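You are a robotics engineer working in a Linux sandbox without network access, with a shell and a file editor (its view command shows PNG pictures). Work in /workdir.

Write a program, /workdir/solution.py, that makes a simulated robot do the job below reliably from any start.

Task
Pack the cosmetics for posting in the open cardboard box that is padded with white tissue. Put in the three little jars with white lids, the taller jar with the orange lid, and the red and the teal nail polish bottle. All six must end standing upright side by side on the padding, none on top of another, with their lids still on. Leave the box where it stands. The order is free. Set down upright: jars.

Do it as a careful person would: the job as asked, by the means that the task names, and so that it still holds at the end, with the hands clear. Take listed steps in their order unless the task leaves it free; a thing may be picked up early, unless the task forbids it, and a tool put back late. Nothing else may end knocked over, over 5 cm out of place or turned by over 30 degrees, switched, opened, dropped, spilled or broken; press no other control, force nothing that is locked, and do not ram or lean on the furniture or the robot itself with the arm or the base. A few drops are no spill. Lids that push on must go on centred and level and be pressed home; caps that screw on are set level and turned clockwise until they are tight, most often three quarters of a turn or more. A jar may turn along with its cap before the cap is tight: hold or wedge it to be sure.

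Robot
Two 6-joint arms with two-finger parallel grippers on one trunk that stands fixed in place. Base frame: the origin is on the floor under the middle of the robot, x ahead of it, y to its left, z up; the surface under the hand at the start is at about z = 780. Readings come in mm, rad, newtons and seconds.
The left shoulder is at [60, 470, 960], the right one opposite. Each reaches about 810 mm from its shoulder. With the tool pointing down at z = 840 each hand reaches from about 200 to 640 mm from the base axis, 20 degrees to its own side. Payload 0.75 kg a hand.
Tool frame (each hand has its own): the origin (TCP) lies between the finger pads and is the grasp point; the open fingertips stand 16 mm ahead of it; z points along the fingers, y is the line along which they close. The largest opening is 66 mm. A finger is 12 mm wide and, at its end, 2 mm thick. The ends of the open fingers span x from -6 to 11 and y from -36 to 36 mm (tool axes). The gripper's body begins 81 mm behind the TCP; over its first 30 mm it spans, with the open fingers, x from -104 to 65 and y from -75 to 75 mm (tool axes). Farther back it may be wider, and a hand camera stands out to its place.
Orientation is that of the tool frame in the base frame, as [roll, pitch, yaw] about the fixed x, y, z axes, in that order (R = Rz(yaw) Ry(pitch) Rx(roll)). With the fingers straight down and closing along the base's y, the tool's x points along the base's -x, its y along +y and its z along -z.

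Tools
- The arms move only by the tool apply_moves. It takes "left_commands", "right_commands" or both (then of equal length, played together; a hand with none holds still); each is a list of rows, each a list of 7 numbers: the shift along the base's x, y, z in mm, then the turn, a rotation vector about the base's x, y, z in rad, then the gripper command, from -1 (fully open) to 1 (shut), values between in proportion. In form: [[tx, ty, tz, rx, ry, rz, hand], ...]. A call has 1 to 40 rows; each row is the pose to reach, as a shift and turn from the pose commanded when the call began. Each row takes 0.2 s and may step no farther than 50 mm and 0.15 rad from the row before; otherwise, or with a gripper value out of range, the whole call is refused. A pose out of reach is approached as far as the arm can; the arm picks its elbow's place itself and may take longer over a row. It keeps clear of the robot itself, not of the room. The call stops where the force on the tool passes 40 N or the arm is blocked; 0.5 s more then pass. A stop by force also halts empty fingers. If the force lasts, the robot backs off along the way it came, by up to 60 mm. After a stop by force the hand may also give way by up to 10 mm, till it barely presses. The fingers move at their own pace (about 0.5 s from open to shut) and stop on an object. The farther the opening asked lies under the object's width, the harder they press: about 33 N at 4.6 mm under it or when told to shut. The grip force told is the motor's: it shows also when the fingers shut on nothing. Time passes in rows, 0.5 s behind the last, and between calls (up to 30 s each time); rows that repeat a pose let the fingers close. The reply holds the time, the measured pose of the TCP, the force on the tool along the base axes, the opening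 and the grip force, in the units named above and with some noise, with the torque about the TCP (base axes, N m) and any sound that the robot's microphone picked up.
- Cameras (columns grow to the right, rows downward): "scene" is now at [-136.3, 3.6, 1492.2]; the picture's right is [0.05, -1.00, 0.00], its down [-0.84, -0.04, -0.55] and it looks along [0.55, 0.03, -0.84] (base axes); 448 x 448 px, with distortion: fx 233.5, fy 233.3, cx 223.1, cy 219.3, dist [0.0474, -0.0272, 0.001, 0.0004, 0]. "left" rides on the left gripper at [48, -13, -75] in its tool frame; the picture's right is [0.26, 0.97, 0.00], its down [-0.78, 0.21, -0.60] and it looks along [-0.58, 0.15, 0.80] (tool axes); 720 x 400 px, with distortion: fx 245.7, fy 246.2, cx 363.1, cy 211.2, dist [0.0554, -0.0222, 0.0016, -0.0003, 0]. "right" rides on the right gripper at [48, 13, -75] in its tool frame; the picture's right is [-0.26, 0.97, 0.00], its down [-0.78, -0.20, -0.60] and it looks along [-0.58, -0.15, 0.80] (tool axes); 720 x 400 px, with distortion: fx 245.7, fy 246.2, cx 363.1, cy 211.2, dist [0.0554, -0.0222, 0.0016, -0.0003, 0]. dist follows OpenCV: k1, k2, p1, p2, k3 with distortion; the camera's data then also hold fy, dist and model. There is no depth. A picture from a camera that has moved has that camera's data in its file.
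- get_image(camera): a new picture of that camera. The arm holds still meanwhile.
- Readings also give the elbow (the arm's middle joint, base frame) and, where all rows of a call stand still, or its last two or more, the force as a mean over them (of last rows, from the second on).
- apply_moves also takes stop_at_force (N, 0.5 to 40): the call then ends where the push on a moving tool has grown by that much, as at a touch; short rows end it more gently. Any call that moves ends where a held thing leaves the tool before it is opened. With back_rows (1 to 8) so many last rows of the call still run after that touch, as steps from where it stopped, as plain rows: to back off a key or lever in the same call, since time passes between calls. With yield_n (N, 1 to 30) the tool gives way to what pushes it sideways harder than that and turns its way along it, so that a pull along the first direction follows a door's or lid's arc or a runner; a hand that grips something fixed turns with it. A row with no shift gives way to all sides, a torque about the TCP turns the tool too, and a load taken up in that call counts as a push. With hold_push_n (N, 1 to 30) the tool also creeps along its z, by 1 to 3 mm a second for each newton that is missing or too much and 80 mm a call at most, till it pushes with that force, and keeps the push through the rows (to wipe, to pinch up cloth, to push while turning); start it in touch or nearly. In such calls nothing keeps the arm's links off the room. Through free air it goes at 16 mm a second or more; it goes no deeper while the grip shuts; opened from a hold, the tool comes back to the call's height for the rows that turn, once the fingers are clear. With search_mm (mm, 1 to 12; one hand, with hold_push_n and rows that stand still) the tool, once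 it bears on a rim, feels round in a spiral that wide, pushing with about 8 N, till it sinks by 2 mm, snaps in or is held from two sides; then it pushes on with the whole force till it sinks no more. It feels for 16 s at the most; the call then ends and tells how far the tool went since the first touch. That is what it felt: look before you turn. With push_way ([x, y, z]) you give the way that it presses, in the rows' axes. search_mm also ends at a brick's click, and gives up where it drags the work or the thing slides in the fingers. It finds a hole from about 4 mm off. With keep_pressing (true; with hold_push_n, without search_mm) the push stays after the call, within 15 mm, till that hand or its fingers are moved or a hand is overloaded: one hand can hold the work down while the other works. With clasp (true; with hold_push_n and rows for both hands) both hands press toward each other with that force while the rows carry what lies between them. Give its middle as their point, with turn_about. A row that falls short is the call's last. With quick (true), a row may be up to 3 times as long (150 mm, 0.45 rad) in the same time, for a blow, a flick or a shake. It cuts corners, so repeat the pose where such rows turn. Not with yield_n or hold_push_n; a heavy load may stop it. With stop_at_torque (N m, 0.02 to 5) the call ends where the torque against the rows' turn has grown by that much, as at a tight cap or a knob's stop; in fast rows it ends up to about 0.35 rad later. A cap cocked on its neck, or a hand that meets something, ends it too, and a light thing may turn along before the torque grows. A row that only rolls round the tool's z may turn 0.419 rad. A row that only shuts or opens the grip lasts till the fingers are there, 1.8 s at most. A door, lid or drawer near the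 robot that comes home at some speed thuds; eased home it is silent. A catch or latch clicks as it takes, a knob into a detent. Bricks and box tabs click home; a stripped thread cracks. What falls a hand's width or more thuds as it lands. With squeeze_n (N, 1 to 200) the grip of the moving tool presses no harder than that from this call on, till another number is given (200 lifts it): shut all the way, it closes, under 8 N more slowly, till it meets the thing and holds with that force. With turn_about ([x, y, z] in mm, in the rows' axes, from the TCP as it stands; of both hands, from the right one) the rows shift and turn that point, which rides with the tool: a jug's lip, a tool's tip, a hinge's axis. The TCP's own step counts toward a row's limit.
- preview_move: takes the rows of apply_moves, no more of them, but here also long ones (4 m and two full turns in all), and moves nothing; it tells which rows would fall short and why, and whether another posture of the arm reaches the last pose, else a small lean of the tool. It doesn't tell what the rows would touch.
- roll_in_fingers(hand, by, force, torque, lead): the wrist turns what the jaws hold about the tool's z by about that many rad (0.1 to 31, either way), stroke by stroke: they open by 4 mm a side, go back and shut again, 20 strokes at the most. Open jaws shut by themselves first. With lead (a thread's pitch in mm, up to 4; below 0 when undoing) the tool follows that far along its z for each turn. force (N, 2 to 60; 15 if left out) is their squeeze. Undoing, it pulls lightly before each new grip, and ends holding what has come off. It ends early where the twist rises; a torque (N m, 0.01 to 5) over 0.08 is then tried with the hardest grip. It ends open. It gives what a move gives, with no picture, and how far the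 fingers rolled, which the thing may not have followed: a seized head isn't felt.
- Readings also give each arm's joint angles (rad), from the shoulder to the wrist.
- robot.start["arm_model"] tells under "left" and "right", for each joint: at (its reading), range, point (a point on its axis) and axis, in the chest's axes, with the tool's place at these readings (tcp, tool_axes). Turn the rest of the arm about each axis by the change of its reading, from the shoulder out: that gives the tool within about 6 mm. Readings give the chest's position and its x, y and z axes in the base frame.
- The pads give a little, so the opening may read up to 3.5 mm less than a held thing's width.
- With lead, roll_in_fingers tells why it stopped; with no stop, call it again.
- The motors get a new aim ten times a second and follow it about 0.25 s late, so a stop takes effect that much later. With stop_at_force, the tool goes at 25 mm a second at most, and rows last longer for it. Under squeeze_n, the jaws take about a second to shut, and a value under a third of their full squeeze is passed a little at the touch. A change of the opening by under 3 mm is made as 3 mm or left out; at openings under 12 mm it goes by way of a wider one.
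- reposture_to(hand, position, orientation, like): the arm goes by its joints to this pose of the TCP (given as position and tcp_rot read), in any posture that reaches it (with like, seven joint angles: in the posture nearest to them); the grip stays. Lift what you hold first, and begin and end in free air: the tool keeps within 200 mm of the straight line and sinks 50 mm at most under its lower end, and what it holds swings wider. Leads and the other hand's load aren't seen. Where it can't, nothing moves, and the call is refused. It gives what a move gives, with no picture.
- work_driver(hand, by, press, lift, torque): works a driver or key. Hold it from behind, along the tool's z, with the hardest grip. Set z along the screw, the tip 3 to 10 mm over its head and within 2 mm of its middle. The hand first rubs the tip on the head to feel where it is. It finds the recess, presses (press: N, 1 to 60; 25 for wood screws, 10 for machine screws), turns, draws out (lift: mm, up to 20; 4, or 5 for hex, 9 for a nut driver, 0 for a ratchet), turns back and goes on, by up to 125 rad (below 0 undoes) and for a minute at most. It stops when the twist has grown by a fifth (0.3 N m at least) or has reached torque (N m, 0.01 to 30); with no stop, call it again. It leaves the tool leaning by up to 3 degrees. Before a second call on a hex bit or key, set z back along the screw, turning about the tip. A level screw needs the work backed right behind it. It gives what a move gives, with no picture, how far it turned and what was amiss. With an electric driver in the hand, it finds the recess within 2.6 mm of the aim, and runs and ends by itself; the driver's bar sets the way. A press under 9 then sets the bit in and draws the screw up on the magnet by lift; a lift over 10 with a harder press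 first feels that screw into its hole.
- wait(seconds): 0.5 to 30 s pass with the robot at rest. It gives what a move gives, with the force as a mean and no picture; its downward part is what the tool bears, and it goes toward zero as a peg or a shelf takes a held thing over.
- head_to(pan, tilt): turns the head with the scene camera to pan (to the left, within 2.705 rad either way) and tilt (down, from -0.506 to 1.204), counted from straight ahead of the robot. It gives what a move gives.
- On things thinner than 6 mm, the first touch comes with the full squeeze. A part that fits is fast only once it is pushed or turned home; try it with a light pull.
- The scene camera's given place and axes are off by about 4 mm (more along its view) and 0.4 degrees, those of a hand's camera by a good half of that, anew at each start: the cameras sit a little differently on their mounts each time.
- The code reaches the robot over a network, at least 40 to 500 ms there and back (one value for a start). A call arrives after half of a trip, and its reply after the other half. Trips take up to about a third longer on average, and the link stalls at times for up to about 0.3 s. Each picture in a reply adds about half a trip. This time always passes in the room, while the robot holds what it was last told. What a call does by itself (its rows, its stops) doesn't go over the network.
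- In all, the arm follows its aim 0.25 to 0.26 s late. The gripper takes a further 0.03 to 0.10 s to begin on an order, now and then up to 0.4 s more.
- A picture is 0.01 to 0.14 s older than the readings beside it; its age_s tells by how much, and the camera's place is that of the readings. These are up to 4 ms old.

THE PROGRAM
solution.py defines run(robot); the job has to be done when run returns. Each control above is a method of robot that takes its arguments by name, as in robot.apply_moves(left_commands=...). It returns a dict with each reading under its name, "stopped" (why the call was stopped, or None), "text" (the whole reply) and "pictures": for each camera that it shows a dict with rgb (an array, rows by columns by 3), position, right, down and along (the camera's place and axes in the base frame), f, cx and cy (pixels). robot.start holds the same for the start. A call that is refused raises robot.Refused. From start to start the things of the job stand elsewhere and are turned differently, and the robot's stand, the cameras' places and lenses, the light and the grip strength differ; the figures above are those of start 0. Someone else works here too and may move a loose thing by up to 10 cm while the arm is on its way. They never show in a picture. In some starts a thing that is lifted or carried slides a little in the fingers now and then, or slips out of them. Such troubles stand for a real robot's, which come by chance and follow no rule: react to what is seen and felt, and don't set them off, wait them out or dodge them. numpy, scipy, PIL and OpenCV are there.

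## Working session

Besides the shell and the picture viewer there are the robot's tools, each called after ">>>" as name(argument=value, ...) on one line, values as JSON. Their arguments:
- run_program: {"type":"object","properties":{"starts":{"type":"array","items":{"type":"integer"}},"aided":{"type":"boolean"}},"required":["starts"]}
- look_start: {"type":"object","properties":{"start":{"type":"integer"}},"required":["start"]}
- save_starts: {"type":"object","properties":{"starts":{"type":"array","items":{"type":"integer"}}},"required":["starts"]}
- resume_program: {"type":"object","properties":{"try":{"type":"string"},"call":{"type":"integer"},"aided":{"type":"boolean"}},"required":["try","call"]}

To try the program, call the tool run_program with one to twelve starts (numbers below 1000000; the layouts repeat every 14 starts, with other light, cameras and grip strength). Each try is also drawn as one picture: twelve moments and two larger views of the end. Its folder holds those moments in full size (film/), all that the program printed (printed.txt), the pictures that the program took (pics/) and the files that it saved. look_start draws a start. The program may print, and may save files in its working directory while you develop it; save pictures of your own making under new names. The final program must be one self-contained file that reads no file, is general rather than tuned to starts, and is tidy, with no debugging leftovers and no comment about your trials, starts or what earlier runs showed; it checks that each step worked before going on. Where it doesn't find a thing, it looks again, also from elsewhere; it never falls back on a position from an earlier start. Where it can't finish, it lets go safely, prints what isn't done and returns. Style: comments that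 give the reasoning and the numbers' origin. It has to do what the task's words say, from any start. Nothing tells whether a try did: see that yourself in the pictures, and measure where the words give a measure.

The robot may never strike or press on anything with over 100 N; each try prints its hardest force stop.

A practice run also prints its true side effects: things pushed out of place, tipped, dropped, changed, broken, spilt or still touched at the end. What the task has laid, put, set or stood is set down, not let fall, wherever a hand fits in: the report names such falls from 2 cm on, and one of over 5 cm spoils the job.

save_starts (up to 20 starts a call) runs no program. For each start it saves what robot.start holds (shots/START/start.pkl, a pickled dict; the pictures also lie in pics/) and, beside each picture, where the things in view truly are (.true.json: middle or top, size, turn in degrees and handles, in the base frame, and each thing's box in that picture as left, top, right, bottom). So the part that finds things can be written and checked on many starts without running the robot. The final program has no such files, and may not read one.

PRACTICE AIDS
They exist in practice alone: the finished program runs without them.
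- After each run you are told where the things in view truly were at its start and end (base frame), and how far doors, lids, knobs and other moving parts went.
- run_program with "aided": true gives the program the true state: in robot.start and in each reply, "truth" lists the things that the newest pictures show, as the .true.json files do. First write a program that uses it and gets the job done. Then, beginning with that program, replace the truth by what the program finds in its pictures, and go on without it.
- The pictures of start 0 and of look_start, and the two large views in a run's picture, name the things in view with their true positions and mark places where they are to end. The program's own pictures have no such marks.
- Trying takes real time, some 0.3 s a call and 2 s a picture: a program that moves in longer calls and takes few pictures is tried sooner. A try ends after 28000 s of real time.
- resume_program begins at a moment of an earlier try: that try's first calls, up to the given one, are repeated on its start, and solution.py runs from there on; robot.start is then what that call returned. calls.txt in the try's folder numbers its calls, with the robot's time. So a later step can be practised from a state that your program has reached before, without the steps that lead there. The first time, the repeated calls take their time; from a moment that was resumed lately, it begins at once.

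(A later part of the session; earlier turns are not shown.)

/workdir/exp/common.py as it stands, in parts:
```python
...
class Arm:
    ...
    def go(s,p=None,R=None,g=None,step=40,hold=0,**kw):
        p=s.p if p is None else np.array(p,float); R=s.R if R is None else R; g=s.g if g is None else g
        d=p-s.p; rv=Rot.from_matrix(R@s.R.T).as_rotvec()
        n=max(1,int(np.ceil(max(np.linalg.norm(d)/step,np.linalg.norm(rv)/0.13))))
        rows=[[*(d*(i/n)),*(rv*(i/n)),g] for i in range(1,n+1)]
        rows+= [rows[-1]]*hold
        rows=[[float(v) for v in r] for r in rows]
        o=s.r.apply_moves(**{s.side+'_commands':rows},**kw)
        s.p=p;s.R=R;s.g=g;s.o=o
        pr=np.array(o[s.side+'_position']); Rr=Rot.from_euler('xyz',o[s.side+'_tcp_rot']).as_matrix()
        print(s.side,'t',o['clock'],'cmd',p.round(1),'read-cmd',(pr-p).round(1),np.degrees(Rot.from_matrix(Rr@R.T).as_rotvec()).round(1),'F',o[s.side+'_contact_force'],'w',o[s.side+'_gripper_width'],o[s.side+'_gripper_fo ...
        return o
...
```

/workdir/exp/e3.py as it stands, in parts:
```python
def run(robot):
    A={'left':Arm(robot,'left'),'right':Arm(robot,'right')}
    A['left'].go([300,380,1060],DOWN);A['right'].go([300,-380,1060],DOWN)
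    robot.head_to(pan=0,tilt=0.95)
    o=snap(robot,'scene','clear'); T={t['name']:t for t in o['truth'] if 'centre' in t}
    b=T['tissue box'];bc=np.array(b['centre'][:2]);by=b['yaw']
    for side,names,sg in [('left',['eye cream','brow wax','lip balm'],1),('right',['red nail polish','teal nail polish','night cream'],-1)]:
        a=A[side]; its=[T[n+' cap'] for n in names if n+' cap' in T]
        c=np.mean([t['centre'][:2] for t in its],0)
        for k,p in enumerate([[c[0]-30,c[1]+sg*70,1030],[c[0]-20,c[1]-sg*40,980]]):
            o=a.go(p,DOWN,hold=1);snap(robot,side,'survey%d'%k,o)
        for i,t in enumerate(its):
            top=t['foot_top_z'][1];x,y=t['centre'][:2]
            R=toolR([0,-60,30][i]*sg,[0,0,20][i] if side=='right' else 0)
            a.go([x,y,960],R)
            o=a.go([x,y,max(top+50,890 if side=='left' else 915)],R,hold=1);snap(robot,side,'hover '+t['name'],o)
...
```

>>> run_program(starts=[0,1,2,3,4,5,6], aided=true)

```text
start 0: the program crashed; ended at 5 s after 4 calls; force stops 0; side effects: none; picture: runs/004_start0/film.png
truly, at the start (base frame, mm): eye cream jar middle [400.0, 240.0, 798.0], turned -90.0 degrees; tissue box top [396.0, 67.0, 783.0], turned -106.0 degrees; brow wax jar middle [310.0, 240.0, 793.0], turned -90.0 degrees; lip balm jar middle [350.0, 310.0, 791.0], turned -90.0 degrees; red nail polish bottle middle [400.0, -120.0, 809.0], turned -90.0 degrees; teal nail polish bottle middle [310.0, -120.0, 809.0], turned -90.0 degrees; night cream jar middle [350.0, -200.0, 822.0], turned -90.0 degrees; teal nail polish cap middle [310.0, -120.0, 836.0], turned -90.0 degrees; red nail polish cap middle [400.0, -120.0, 836.0], turned -90.0 degrees; night cream cap middle [350.0, -200.0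, 862.0], turned -90.0 degrees; eye cream cap middle [400.0, 240.0, 813.0], turned -90.0 degrees; brow wax cap middle [310.0, 240.0, 803.0], turned -90.0 degrees; lip balm cap middle [350.0, 310.0, 799.0], turned -90.0 degrees; tissue box middle [396.0, 67.0, 816.0], turned -106.0 degrees; hair roller middle [537.0, 295.0, 805.0], turned -90.0 degrees; gel pot middle [560.0, -115.0, 793.0], turned -90.0 degrees
truly, at the end (base frame, mm): eye cream jar middle [400.0, 240.0, 798.0], turned -90.0 degrees; tissue box top [396.0, 67.0, 783.0], turned -106.0 degrees; brow wax jar middle [310.0, 240.0, 793.0], turned -90.0 degrees; lip balm jar middle [350.0, 310.0, 791.0], turned -90.0 degrees; red nail polish bottle middle [400.0, -120.0, 809.0], turned -90.0 degrees; teal nail polish bottle middle [310.0, -120.0, 809.0], turned -90.0 degrees; night cream jar middle [350.0, -200.0, 822.0], turned -90.0 degrees; night cream cap middle [350.0, -200.0, 862.0], turned -90.0 degrees; lip balm cap middle [350.0, 310.0, 799.0], turned -90.0 degrees; brow wax cap middle [310.0, 240.0, 803.0], turned -90.0 degrees; eye cream cap middle [400.0, 240.0, 813.0], turned -90.0 degrees; teal nail polish cap middle [310.0, -120.0, 836.0], turned -90.0 degrees; hair roller middle [545.0, 395.0, 805.0], turned -90.0 degrees; red nail polish cap middle [400.0, -120.0, 836.0], turned -90.0 degrees; hair roller middle [537.0, 295.0, 805.0], turned -90.0 degrees; brush soap middle [538.0, -300.0, 790.0], turned -90.0 degrees
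left t 1.6 cmd [ 300.  380. 1060.] read-cmd [ 0.5 -3.3  4.3] [-0.3 -0.1  0. ] F [11.9, -4.7, 5.8] w 66.0 0.2 None []
right t 3.9 cmd [ 300. -380. 1060.] read-cmd [4.5 1.1 3. ] [ 0.4  0.2 -0.1] F [9.7, 4.7, 3.6] w 66.0 0.1 None []
Traceback (most recent call last):
  File "solution.py", line 45, in run
    b=T['tissue box'];bc=np.array(b['centre'][:2]);by=b['yaw']
      ~^^^^^^^^^^^^^^
KeyError: 'tissue box'

start 1: the program crashed; ended at 7 s after 4 calls; force stops 0; side effects: none; picture: runs/004_start1/film.png
truly, at the start (base frame, mm): eye cream jar middle [350.0, 190.0, 798.0], turned -90.0 degrees; tissue box top [315.0, -2.0, 783.0], turned -169.0 degrees; brow wax jar middle [260.0, 190.0, 793.0], turned -90.0 degrees; lip balm jar middle [300.0, 260.0, 791.0], turned -90.0 degrees; red nail polish bottle middle [350.0, -170.0, 809.0], turned -90.0 degrees; teal nail polish bottle middle [260.0, -170.0, 809.0], turned -90.0 degrees; night cream jar middle [300.0, -250.0, 822.0], turned -90.0 degrees; teal nail polish cap middle [260.0, -170.0, 836.0], turned -90.0 degrees; night cream cap middle [300.0, -250.0, 862.0], turned -90.0 degrees; red nail polish cap middle [350.0, -170.0, 836.0], turned -90.0 degrees; eye cream cap middle [350.0, 190.0, 813.0], turned -90.0 degrees; brow wax cap middle [260.0, 190.0, 803.0], turned -90.0 degrees; lip balm cap middle [300.0, 260.0, 799.0], turned -90.0 degrees; tissue box middle [315.0, -2.0, 816.0], turned -169.0 degrees; hair roller middle [487.0, 245.0, 805.0], turned -90.0 degrees; hair roller middle [538.0, 185.0, 805.0], turned -90.0 degrees
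truly, at the end (base frame, mm): eye cream jar middle [350.0, 190.0, 798.0], turned -90.0 degrees; tissue box top [315.0, -2.0, 783.0], turned -169.0 degrees; brow wax jar middle [260.0, 190.0, 793.0], turned -90.0 degrees; lip balm jar middle [300.0, 260.0, 791.0], turned -90.0 degrees; red nail polish bottle middle [350.0, -170.0, 809.0], turned -90.0 degrees; teal nail polish bottle middle [260.0, -170.0, 809.0], turned -90.0 degrees; night cream jar middle [300.0, -250.0, 822.0], turned -90.0 degrees; night cream cap middle [300.0, -250.0, 862.0], turned -90.0 degrees; lip balm cap middle [300.0, 260.0, 799.0], turned -90.0 degrees; teal nail polish cap middle [260.0, -170.0, 836.0], turned -90.0 degrees; red nail polish cap middle [350.0, -170.0, 836.0], turned -90.0 degrees; eye cream cap middle [350.0, 190.0, 813.0], turned -90.0 degrees; brow wax cap middle [260.0, 190.0, 803.0], turned -90.0 degrees; hair roller middle [495.0, 345.0, 805.0], turned -90.0 degrees; brush soap middle [488.0, -350.0, 790.0], turned -90.0 degrees; hair roller middle [487.0, 245.0, 805.0], turned -90.0 degrees
left t 2.0 cmd [ 300.  380. 1060.] read-cmd [ 1.4 -2.6  2.6] [-0.3  0.4  0. ] F [12.8, -5.9, 6.7] w 66.1 0.1 None []
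right t 4.3 cmd [ 300. -380. 1060.] read-cmd [-0.5  3.4  3.3] [ 0.3  0.9 -0. ] F [10.7, 4.3, 6.9] w 66.1 0.0 None []
Traceback (most recent call last):
  File "solution.py", line 45, in run
    b=T['tissue box'];bc=np.array(b['centre'][:2]);by=b['yaw']
      ~^^^^^^^^^^^^^^
KeyError: 'tissue box'

start 2: the program ran to its end; ended at 55 s after 48 calls; force stops 0; side effects: none; picture: runs/004_start2/film.png
truly, at the start (base frame, mm): eye cream jar middle [400.0, 240.0, 798.0], turned -90.0 degrees; tissue box top [372.0, 128.0, 783.0], turned -175.0 degrees; brow wax jar middle [310.0, 240.0, 793.0], turned -90.0 degrees; red nail polish bottle middle [400.0, -120.0, 809.0], turned -90.0 degrees; teal nail polish bottle middle [310.0, -120.0, 809.0], turned -90.0 degrees; night cream jar middle [350.0, -200.0, 822.0], turned -90.0 degrees; teal nail polish cap middle [310.0, -120.0, 836.0], turned -90.0 degrees; red nail polish cap middle [400.0, -120.0, 836.0], turned -90.0 degrees; night cream cap middle [350.0, -200.0, 862.0], turned -90.0 degrees; tissue box middle [372.0, 128.0, 816.0], turned -175.0 degrees; nail tip stand middle [560.0, -35.0, 797.0], turned -90.0 degrees; gel pot middle [560.0, -115.0, 793.0], turned -90.0 degrees; nail tip stand middle [560.0, 45.0, 797.0], turned -90.0 degrees; brow wax cap middle [310.0, 240.0, 803.0], turned -90.0 degrees; eye cream cap middle [400.0, 240.0, 813.0], turned -90.0 degrees; lip balm cap middle [350.0, 310.0, 799.0], turned -90.0 degrees
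truly, at the end (base frame, mm): eye cream jar middle [400.0, 240.0, 798.0], turned -90.0 degrees; tissue box top [372.0, 128.0, 783.0], turned -175.0 degrees; brow wax jar middle [310.0, 240.0, 793.0], turned -90.0 degrees; red nail polish bottle middle [400.0, -120.0, 809.0], turned -90.0 degrees; teal nail polish bottle middle [310.0, -120.0, 809.0], turned -90.0 degrees; night cream jar middle [350.0, -200.0, 822.0], turned -90.0 degrees; night cream cap middle [350.0, -200.0, 862.0], turned -90.0 degrees; lip balm cap middle [350.0, 310.0, 799.0], turned -90.0 degrees; brow wax cap middle [310.0, 240.0, 803.0], turned -90.0 degrees; eye cream cap middle [400.0, 240.0, 813.0], turned -90.0 degrees; teal nail polish cap middle [310.0, -120.0, 836.0], turned -90.0 degrees; hair roller middle [545.0, 395.0, 805.0], turned -90.0 degrees; red nail polish cap middle [400.0, -120.0, 836.0], turned -90.0 degrees; hair roller middle [537.0, 295.0, 805.0], turned -90.0 degrees; brush soap middle [538.0, -300.0, 790.0], turned -90.0 degrees; tissue box middle [372.0, 128.0, 816.0], turned -175.0 degrees
truly, parts that move: nail kit drawer slides from 0 (shut) to 328 (open) mm: 0 at the start, 0 to 0 on the way, 0 at the end
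0 0.1 None []
left t 19.6 cmd [350. 310. 890.] read-cmd [-2.4 -0.5  7.5] [-0.  -0.7  0.2] F [3.2, -1.7, 7.0] w 66.0 0.1 None []
left t 20.6 cmd [350. 310. 960.] read-cmd [-7.4  1.4 -9.5] [1.  1.1 0.1] F [-1.2, 1.8, -8.8] w 66.0 0.0 None []
left t 24.5 cmd [317.2 123.2 950. ] read-cmd [-3.   5.2 -1.3] [-0.1  0.8  0.5] F [-10.0, 14.9, -3.7] w 66.0 0.0 None []
left t 25.4 cmd [317.2 123.2 935. ] read-cmd [-0.5  1.6  3.1] [-0.6  0.4  0.2] F [2.3, -4.2, 7.2] w 66.0 0.0 None []
left t 26.6 cmd [362.  127.1 950. ] read-cmd [-3.4  3.4 -3. ] [-0.2  0.9  0.1] F [-13.7, 14.0, -4.3] w 66.0 0.1 None []
left t 27.5 cmd [362.  127.1 935. ] read-cmd [-0.5  0.1  2.6] [-0.5  0.6  0.1] F [3.2, -4.1, 7.0] w 66.0 0.0 None []
left t 30.6 cmd [ 300.  380. 1060.] read-cmd [ 2.4 -1.7  0.5] [-0.3  0.1 -0.8] F [11.5, -4.6, 3.8] w 66.0 0.2 None []
right t 32.3 cmd [ 323.3 -216.7 1030. ] read-cmd [-1.7 -1.8  4.8] [ 0.3  0.1 -0.1] F [-7.8, -9.5, -4.3] w 66.0 0.0 None []
right t 33.9 cmd [ 333.3 -106.7  980. ] read-cmd [-0.5 -1.9  1.6] [-0.   0.1 -0.1] F [-8.4, -13.6, -2.2] w 66.0 0.0 None []
right t 35.0 cmd [ 400. -120.  960.] read-cmd [-3.9 -1.   4.8] [ 0.3 -0.2 -0.1] F [-13.3, -14.2, -5.8] w 66.0 0.1 None []
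right t 36.2 cmd [ 400. -120.  915.] read-cmd [-0.3  0.6  9.2] [ 0.5 -0.4 -0.1] F [2.2, 1.7, 6.1] w 66.0 0.2 None []
right t 37.2 cmd [ 400. -120.  960.] read-cmd [ -0.6   0.5 -10.5] [-0.6  0.7 -0.1] F [-3.5, -4.5, -6.4] w 66.0 0.1 None []
right t 39.6 cmd [ 310. -120.  960.] read-cmd [ 2.2 -1.3 -5.3] [-0.9  1.9 -0.6] F [10.7, 14.0, 1.4] w 66.0 0.0 None []
right t 40.7 cmd [ 310. -120.  915.] read-cmd [ 0.5 -1.9 10.2] [ 0.7  0.8 -0.1] F [1.1, 2.6, 5.9] w 66.0 0.0 None []
right t 41.8 cmd [ 310. -120.  960.] read-cmd [-1.  -2.8 -7.3] [-1.1  2.1  0.1] F [1.1, 1.1, -8.0] w 66.0 0.2 None []
right t 44.9 cmd [ 350. -200.  960.] read-cmd [-0.3  1.8  0.1] [-0.6  0.   0.9] F [5.0, 6.9, -1.2] w 66.0 0.1 None []
right t 45.9 cmd [ 350. -200.  927.] read-cmd [-0.1  1.1 10.1] [ 0.2 -0.8  0.4] F [-0.1, 2.5, 6.2] w 66.0 0.1 None []
right t 46.7 cmd [ 350. -200.  960.] read-cmd [-1.  -0.5 -6.6] [-1.5  0.3  0.3] F [0.6, 0.8, -8.2] w 66.0 0.0 None []
right t 50.0 cmd [297.3 121.5 975. ] read-cmd [ 0.6 -0.8  1.1] [-0.2  1.1 -0. ] F [-9.8, -26.0, -6.9] w 66.0 0.1 None []
right t 51.0 cmd [297.3 121.5 960. ] read-cmd [-0.2 -0.2 -2. ] [-0.5  1.3  0.1] F [5.5, 11.9, 5.5] w 66.0 0.0 None []
right t 54.4 cmd [ 300. -380. 1060.] read-cmd [4.9 3.  5.4] [1.  0.2 0.2] F [10.9, 4.5, 3.1] w 66.0 0.0 None []

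start 3: the program crashed; ended at 6 s after 4 calls; force stops 0; side effects: none; picture: runs/004_start3/film.png
truly, at the start (base frame, mm): eye cream jar middle [350.0, 190.0, 798.0], turned -90.0 degrees; tissue box top [307.0, 22.0, 783.0], turned 80.0 degrees; brow wax jar middle [260.0, 190.0, 793.0], turned -90.0 degrees; lip balm jar middle [300.0, 260.0, 791.0], turned -90.0 degrees; red nail polish bottle middle [350.0, -170.0, 809.0], turned -90.0 degrees; teal nail polish bottle middle [260.0, -170.0, 809.0], turned -90.0 degrees; night cream jar middle [300.0, -250.0, 822.0], turned -90.0 degrees; red nail polish cap middle [350.0, -170.0, 836.0], turned -90.0 degrees; teal nail polish cap middle [260.0, -170.0, 836.0], turned -90.0 degrees; night cream cap middle [300.0, -250.0, 862.0], turned -90.0 degrees; tissue box middle [307.0, 22.0, 816.0], turned 80.0 degrees; eye cream cap middle [350.0, 190.0, 813.0], turned -90.0 degrees; brow wax cap middle [260.0, 190.0, 803.0], turned -90.0 degrees; nail tip stand middle [510.0, -85.0, 797.0], turned -90.0 degrees; gel pot middle [510.0, -165.0, 793.0], turned -90.0 degrees; nail tip stand middle [510.0, -5.0, 797.0], turned -90.0 degrees
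truly, at the end (base frame, mm): eye cream jar middle [350.0, 190.0, 798.0], turned -90.0 degrees; tissue box top [307.0, 22.0, 783.0], turned 80.0 degrees; brow wax jar middle [260.0, 190.0, 793.0], turned -90.0 degrees; lip balm jar middle [300.0, 260.0, 791.0], turned -90.0 degrees; red nail polish bottle middle [350.0, -170.0, 809.0], turned -90.0 degrees; teal nail polish bottle middle [260.0, -170.0, 809.0], turned -90.0 degrees; night cream jar middle [300.0, -250.0, 822.0], turned -90.0 degrees; night cream cap middle [300.0, -250.0, 862.0], turned -90.0 degrees; lip balm cap middle [300.0, 260.0, 799.0], turned -90.0 degrees; teal nail polish cap middle [260.0, -170.0, 836.0], turned -90.0 degrees; red nail polish cap middle [350.0, -170.0, 836.0], turned -90.0 degrees; eye cream cap middle [350.0, 190.0, 813.0], turned -90.0 degrees; hair roller middle [495.0, 345.0, 805.0], turned -90.0 degrees; brow wax cap middle [260.0, 190.0, 803.0], turned -90.0 degrees; brush soap middle [488.0, -350.0, 790.0], turned -90.0 degrees; hair roller middle [487.0, 245.0, 805.0], turned -90.0 degrees
left t 2.0 cmd [ 300.  380. 1060.] read-cmd [ 4.6 -2.6  2.6] [-0.4  0.4 -0.1] F [11.1, -4.2, 3.8] w 66.1 0.0 None []
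right t 4.4 cmd [ 300. -380. 1060.] read-cmd [4.3 3.2 6. ] [ 0.5  0.1 -0.1] F [11.5, 5.9, 4.6] w 66.1 0.0 None []
Traceback (most recent call last):
  File "solution.py", line 45, in run
    b=T['tissue box'];bc=np.array(b['centre'][:2]);by=b['yaw']
      ~^^^^^^^^^^^^^^
KeyError: 'tissue box'

start 4: the program crashed; ended at 5 s after 4 calls; force stops 0; side effects: none; picture: runs/004_start4/film.png
truly, at the start (base frame, mm): eye cream jar middle [350.0, 240.0, 798.0], turned -90.0 degrees; tissue box top [275.0, 82.0, 783.0], turned -91.0 degrees; lip balm jar middle [300.0, 310.0, 791.0], turned -90.0 degrees; red nail polish bottle middle [350.0, -120.0, 809.0], turned -90.0 degrees; teal nail polish bottle middle [260.0, -120.0, 809.0], turned -90.0 degrees; night cream jar middle [300.0, -200.0, 822.0], turned -90.0 degrees; red nail polish cap middle [350.0, -120.0, 836.0], turned -90.0 degrees; night cream cap middle [300.0, -200.0, 862.0], turned -90.0 degrees; teal nail polish cap middle [260.0, -120.0, 836.0], turned -90.0 degrees; tissue box middle [275.0, 82.0, 816.0], turned -91.0 degrees; gel pot middle [510.0, -115.0, 793.0], turned -90.0 degrees; nail tip stand middle [510.0, -35.0, 797.0], turned -90.0 degrees; nail tip stand middle [510.0, 45.0, 797.0], turned -90.0 degrees; eye cream cap middle [350.0, 240.0, 813.0], turned -90.0 degrees; nail lamp key middle [645.0, -75.0, 872.0], slid to -0.0 (shut 0.0, open 2.0); brow wax cap middle [260.0, 240.0, 803.0], turned -90.0 degrees
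truly, at the end (base frame, mm): eye cream jar middle [350.0, 240.0, 798.0], turned -90.0 degrees; tissue box top [275.0, 82.0, 783.0], turned -91.0 degrees; lip balm jar middle [300.0, 310.0, 791.0], turned -90.0 degrees; red nail polish bottle middle [350.0, -120.0, 809.0], turned -90.0 degrees; teal nail polish bottle middle [260.0, -120.0, 809.0], turned -90.0 degrees; night cream jar middle [300.0, -200.0, 822.0], turned -90.0 degrees; lip balm cap middle [300.0, 310.0, 799.0], turned -90.0 degrees; night cream cap middle [300.0, -200.0, 862.0], turned -90.0 degrees; eye cream cap middle [350.0, 240.0, 813.0], turned -90.0 degrees; brow wax cap middle [260.0, 240.0, 803.0], turned -90.0 degrees; hair roller middle [495.0, 395.0, 805.0], turned -90.0 degrees; hair roller middle [487.0, 295.0, 805.0], turned -90.0 degrees; brush soap middle [488.0, -300.0, 790.0], turned -90.0 degrees; red nail polish cap middle [350.0, -120.0, 836.0], turned -90.0 degrees; teal nail polish cap middle [260.0, -120.0, 836.0], turned -90.0 degrees; hair roller middle [550.0, 345.0, 805.0], turned -90.0 degrees
truly, parts that move: nail lamp key slides from 0 (shut) to 2 (open) mm: -0 at the start, -0 to -0 on the way, -0 at the end
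left t 1.6 cmd [ 300.  380. 1060.] read-cmd [ 0.3 -2.2 -0.1] [-0.1  0.7 -0.3] F [10.9, -4.6, 7.4] w 65.9 0.1 None []
right t 3.8 cmd [ 300. -380. 1060.] read-cmd [4.9 2.8 3.5] [ 0.6  0.3 -0.1] F [12.6, 4.9, 5.5] w 65.9 0.2 None []
Traceback (most recent call last):
  File "solution.py", line 45, in run
    b=T['tissue box'];bc=np.array(b['centre'][:2]);by=b['yaw']
      ~^^^^^^^^^^^^^^
KeyError: 'tissue box'

start 5: the program crashed; ended at 6 s after 4 calls; force stops 0; side effects: none; picture: runs/004_start5/film.png
truly, at the start (base frame, mm): eye cream jar middle [350.0, 190.0, 798.0], turned -90.0 degrees; tissue box top [298.0, 19.0, 783.0], turned -117.0 degrees; brow wax jar middle [260.0, 190.0, 793.0], turned -90.0 degrees; lip balm jar middle [300.0, 260.0, 791.0], turned -90.0 degrees; red nail polish bottle middle [350.0, -170.0, 809.0], turned -90.0 degrees; teal nail polish bottle middle [260.0, -170.0, 809.0], turned -90.0 degrees; night cream jar middle [300.0, -250.0, 822.0], turned -90.0 degrees; eye cream cap middle [350.0, 190.0, 813.0], turned -90.0 degrees; teal nail polish cap middle [260.0, -170.0, 836.0], turned -90.0 degrees; brow wax cap middle [260.0, 190.0, 803.0], turned -90.0 degrees; red nail polish cap middle [350.0, -170.0, 836.0], turned -90.0 degrees; night cream cap middle [300.0, -250.0, 862.0], turned -90.0 degrees; lip balm cap middle [300.0, 260.0, 799.0], turned -90.0 degrees; tissue box middle [298.0, 19.0, 816.0], turned -117.0 degrees; hair roller middle [487.0, 245.0, 805.0], turned -90.0 degrees; hair roller middle [538.0, 185.0, 805.0], turned -90.0 degrees
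truly, at the end (base frame, mm): eye cream jar middle [350.0, 190.0, 798.0], turned -90.0 degrees; tissue box top [298.0, 19.0, 783.0], turned -117.0 degrees; lip balm jar middle [300.0, 260.0, 791.0], turned -90.0 degrees; red nail polish bottle middle [350.0, -170.0, 809.0], turned -90.0 degrees; teal nail polish bottle middle [260.0, -170.0, 809.0], turned -90.0 degrees; night cream jar middle [300.0, -250.0, 822.0], turned -90.0 degrees; night cream cap middle [300.0, -250.0, 862.0], turned -90.0 degrees; lip balm cap middle [300.0, 260.0, 799.0], turned -90.0 degrees; teal nail polish cap middle [260.0, -170.0, 836.0], turned -90.0 degrees; eye cream cap middle [350.0, 190.0, 813.0], turned -90.0 degrees; red nail polish cap middle [350.0, -170.0, 836.0], turned -90.0 degrees; brow wax cap middle [260.0, 190.0, 803.0], turned -90.0 degrees; hair roller middle [495.0, 345.0, 805.0], turned -90.0 degrees; brush soap middle [488.0, -350.0, 790.0], turned -90.0 degrees; hair roller middle [487.0, 245.0, 805.0], turned -90.0 degrees; straightener jaw middle [566.0, 435.0, 828.0], turned to 10.0 degrees (shut 10.0, open 0.0)
truly, parts that move: straightener jaw turns from 10 (shut) to 0 (open) degrees: 10 at the start, 10 to 10 on the way, 10 at the end
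left t 1.8 cmd [ 300.  380. 1060.] read-cmd [ 0.9 -2.3  3.3] [-0.4  0.2 -0.3] F [10.9, -3.3, 4.9] w 66.0 0.0 None []
right t 4.1 cmd [ 300. -380. 1060.] read-cmd [-0.8 -0.9  4.8] [0.2 0.7 0.1] F [10.7, 4.6, 5.5] w 66.0 0.1 None []
Traceback (most recent call last):
  File "solution.py", line 45, in run
    b=T['tissue box'];bc=np.array(b['centre'][:2]);by=b['yaw']
      ~^^^^^^^^^^^^^^
KeyError: 'tissue box'

start 6: the program crashed; ended at 6 s after 4 calls; force stops 0; side effects: none; picture: runs/004_start6/film.png
truly, at the start (base frame, mm): eye cream jar middle [400.0, 140.0, 798.0], turned -90.0 degrees; tissue box top [371.0, -83.0, 783.0], turned -19.0 degrees; brow wax jar middle [310.0, 140.0, 793.0], turned -90.0 degrees; lip balm jar middle [350.0, 210.0, 791.0], turned -90.0 degrees; red nail polish bottle middle [400.0, -220.0, 809.0], turned -90.0 degrees; teal nail polish bottle middle [310.0, -220.0, 809.0], turned -90.0 degrees; night cream jar middle [350.0, -300.0, 822.0], turned -90.0 degrees; eye cream cap middle [400.0, 140.0, 813.0], turned -90.0 degrees; brow wax cap middle [310.0, 140.0, 803.0], turned -90.0 degrees; teal nail polish cap middle [310.0, -220.0, 836.0], turned -90.0 degrees; night cream cap middle [350.0, -300.0, 862.0], turned -90.0 degrees; red nail polish cap middle [400.0, -220.0, 836.0], turned -90.0 degrees; lip balm cap middle [350.0, 210.0, 799.0], turned -90.0 degrees; tissue box middle [371.0, -83.0, 816.0], turned -19.0 degrees; hair roller middle [537.0, 195.0, 805.0], turned -90.0 degrees; sponge middle [575.0, 40.0, 796.0]
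truly, at the end (base frame, mm): eye cream jar middle [400.0, 140.0, 798.0], turned -90.0 degrees; tissue box top [371.0, -83.0, 783.0], turned -19.0 degrees; brow wax jar middle [310.0, 140.0, 793.0], turned -90.0 degrees; lip balm jar middle [350.0, 210.0, 791.0], turned -90.0 degrees; red nail polish bottle middle [400.0, -220.0, 809.0], turned -90.0 degrees; teal nail polish bottle middle [310.0, -220.0, 809.0], turned -90.0 degrees; night cream jar middle [350.0, -300.0, 822.0], turned -90.0 degrees; night cream cap middle [350.0, -300.0, 862.0], turned -90.0 degrees; teal nail polish cap middle [310.0, -220.0, 836.0], turned -90.0 degrees; red nail polish cap middle [400.0, -220.0, 836.0], turned -90.0 degrees; lip balm cap middle [350.0, 210.0, 799.0], turned -90.0 degrees; brow wax cap middle [310.0, 140.0, 803.0], turned -90.0 degrees; eye cream cap middle [400.0, 140.0, 813.0], turned -90.0 degrees; brush soap middle [538.0, -400.0, 790.0], turned -90.0 degrees; hair roller middle [545.0, 295.0, 805.0], turned -90.0 degrees; straightener jaw middle [616.0, 385.0, 828.0], turned to 10.0 degrees (shut 10.0, open 0.0)
truly, parts that move: straightener jaw turns from 10 (shut) to 0 (open) degrees: 10 at the start, 10 to 10 on the way, 10 at the end
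left t 2.5 cmd [ 300.  380. 1060.] read-cmd [ 3.  -2.8  3.6] [-0.5 -0.   0. ] F [11.7, -5.4, 4.2] w 66.0 0.2 None []
right t 4.4 cmd [ 300. -380. 1060.] read-cmd [2.8 2.9 3. ] [0.2 0.1 0.1] F [12.0, 5.1, 4.2] w 66.0 0.2 None []
Traceback (most recent call last):
  File "solution.py", line 45, in run
    b=T['tissue box'];bc=np.array(b['centre'][:2]);by=b['yaw']
      ~^^^^^^^^^^^^^^
KeyError: 'tissue box'
```

```bash
cd /workdir; python3 - <<'E'
s=open('exp/common.py').read()
s=s.replace("print(s.side,'t'","0 and print(s.side,'t'")
open('exp/common.py','w').write(s)
s=open('exp/e3.py').read()
s=s.replace("T={t['name']:t for t in o['truth'] if 'centre' in t}","T={t['name']:t for t in robot.start['truth']+o['truth'] if 'centre' in t}; pickle.dump(T,open('truth.pkl','wb'))")
s=s.replace("its=[T[n+' cap'] for n in names if n+' cap' in T]","its=[T.get(n+' cap') or T[n+' jar'] for n in names]")
open('exp/e3.py','w').write(s)
E
cat exp/common.py exp/e3.py > solution.py
```

```text
(no output)
```

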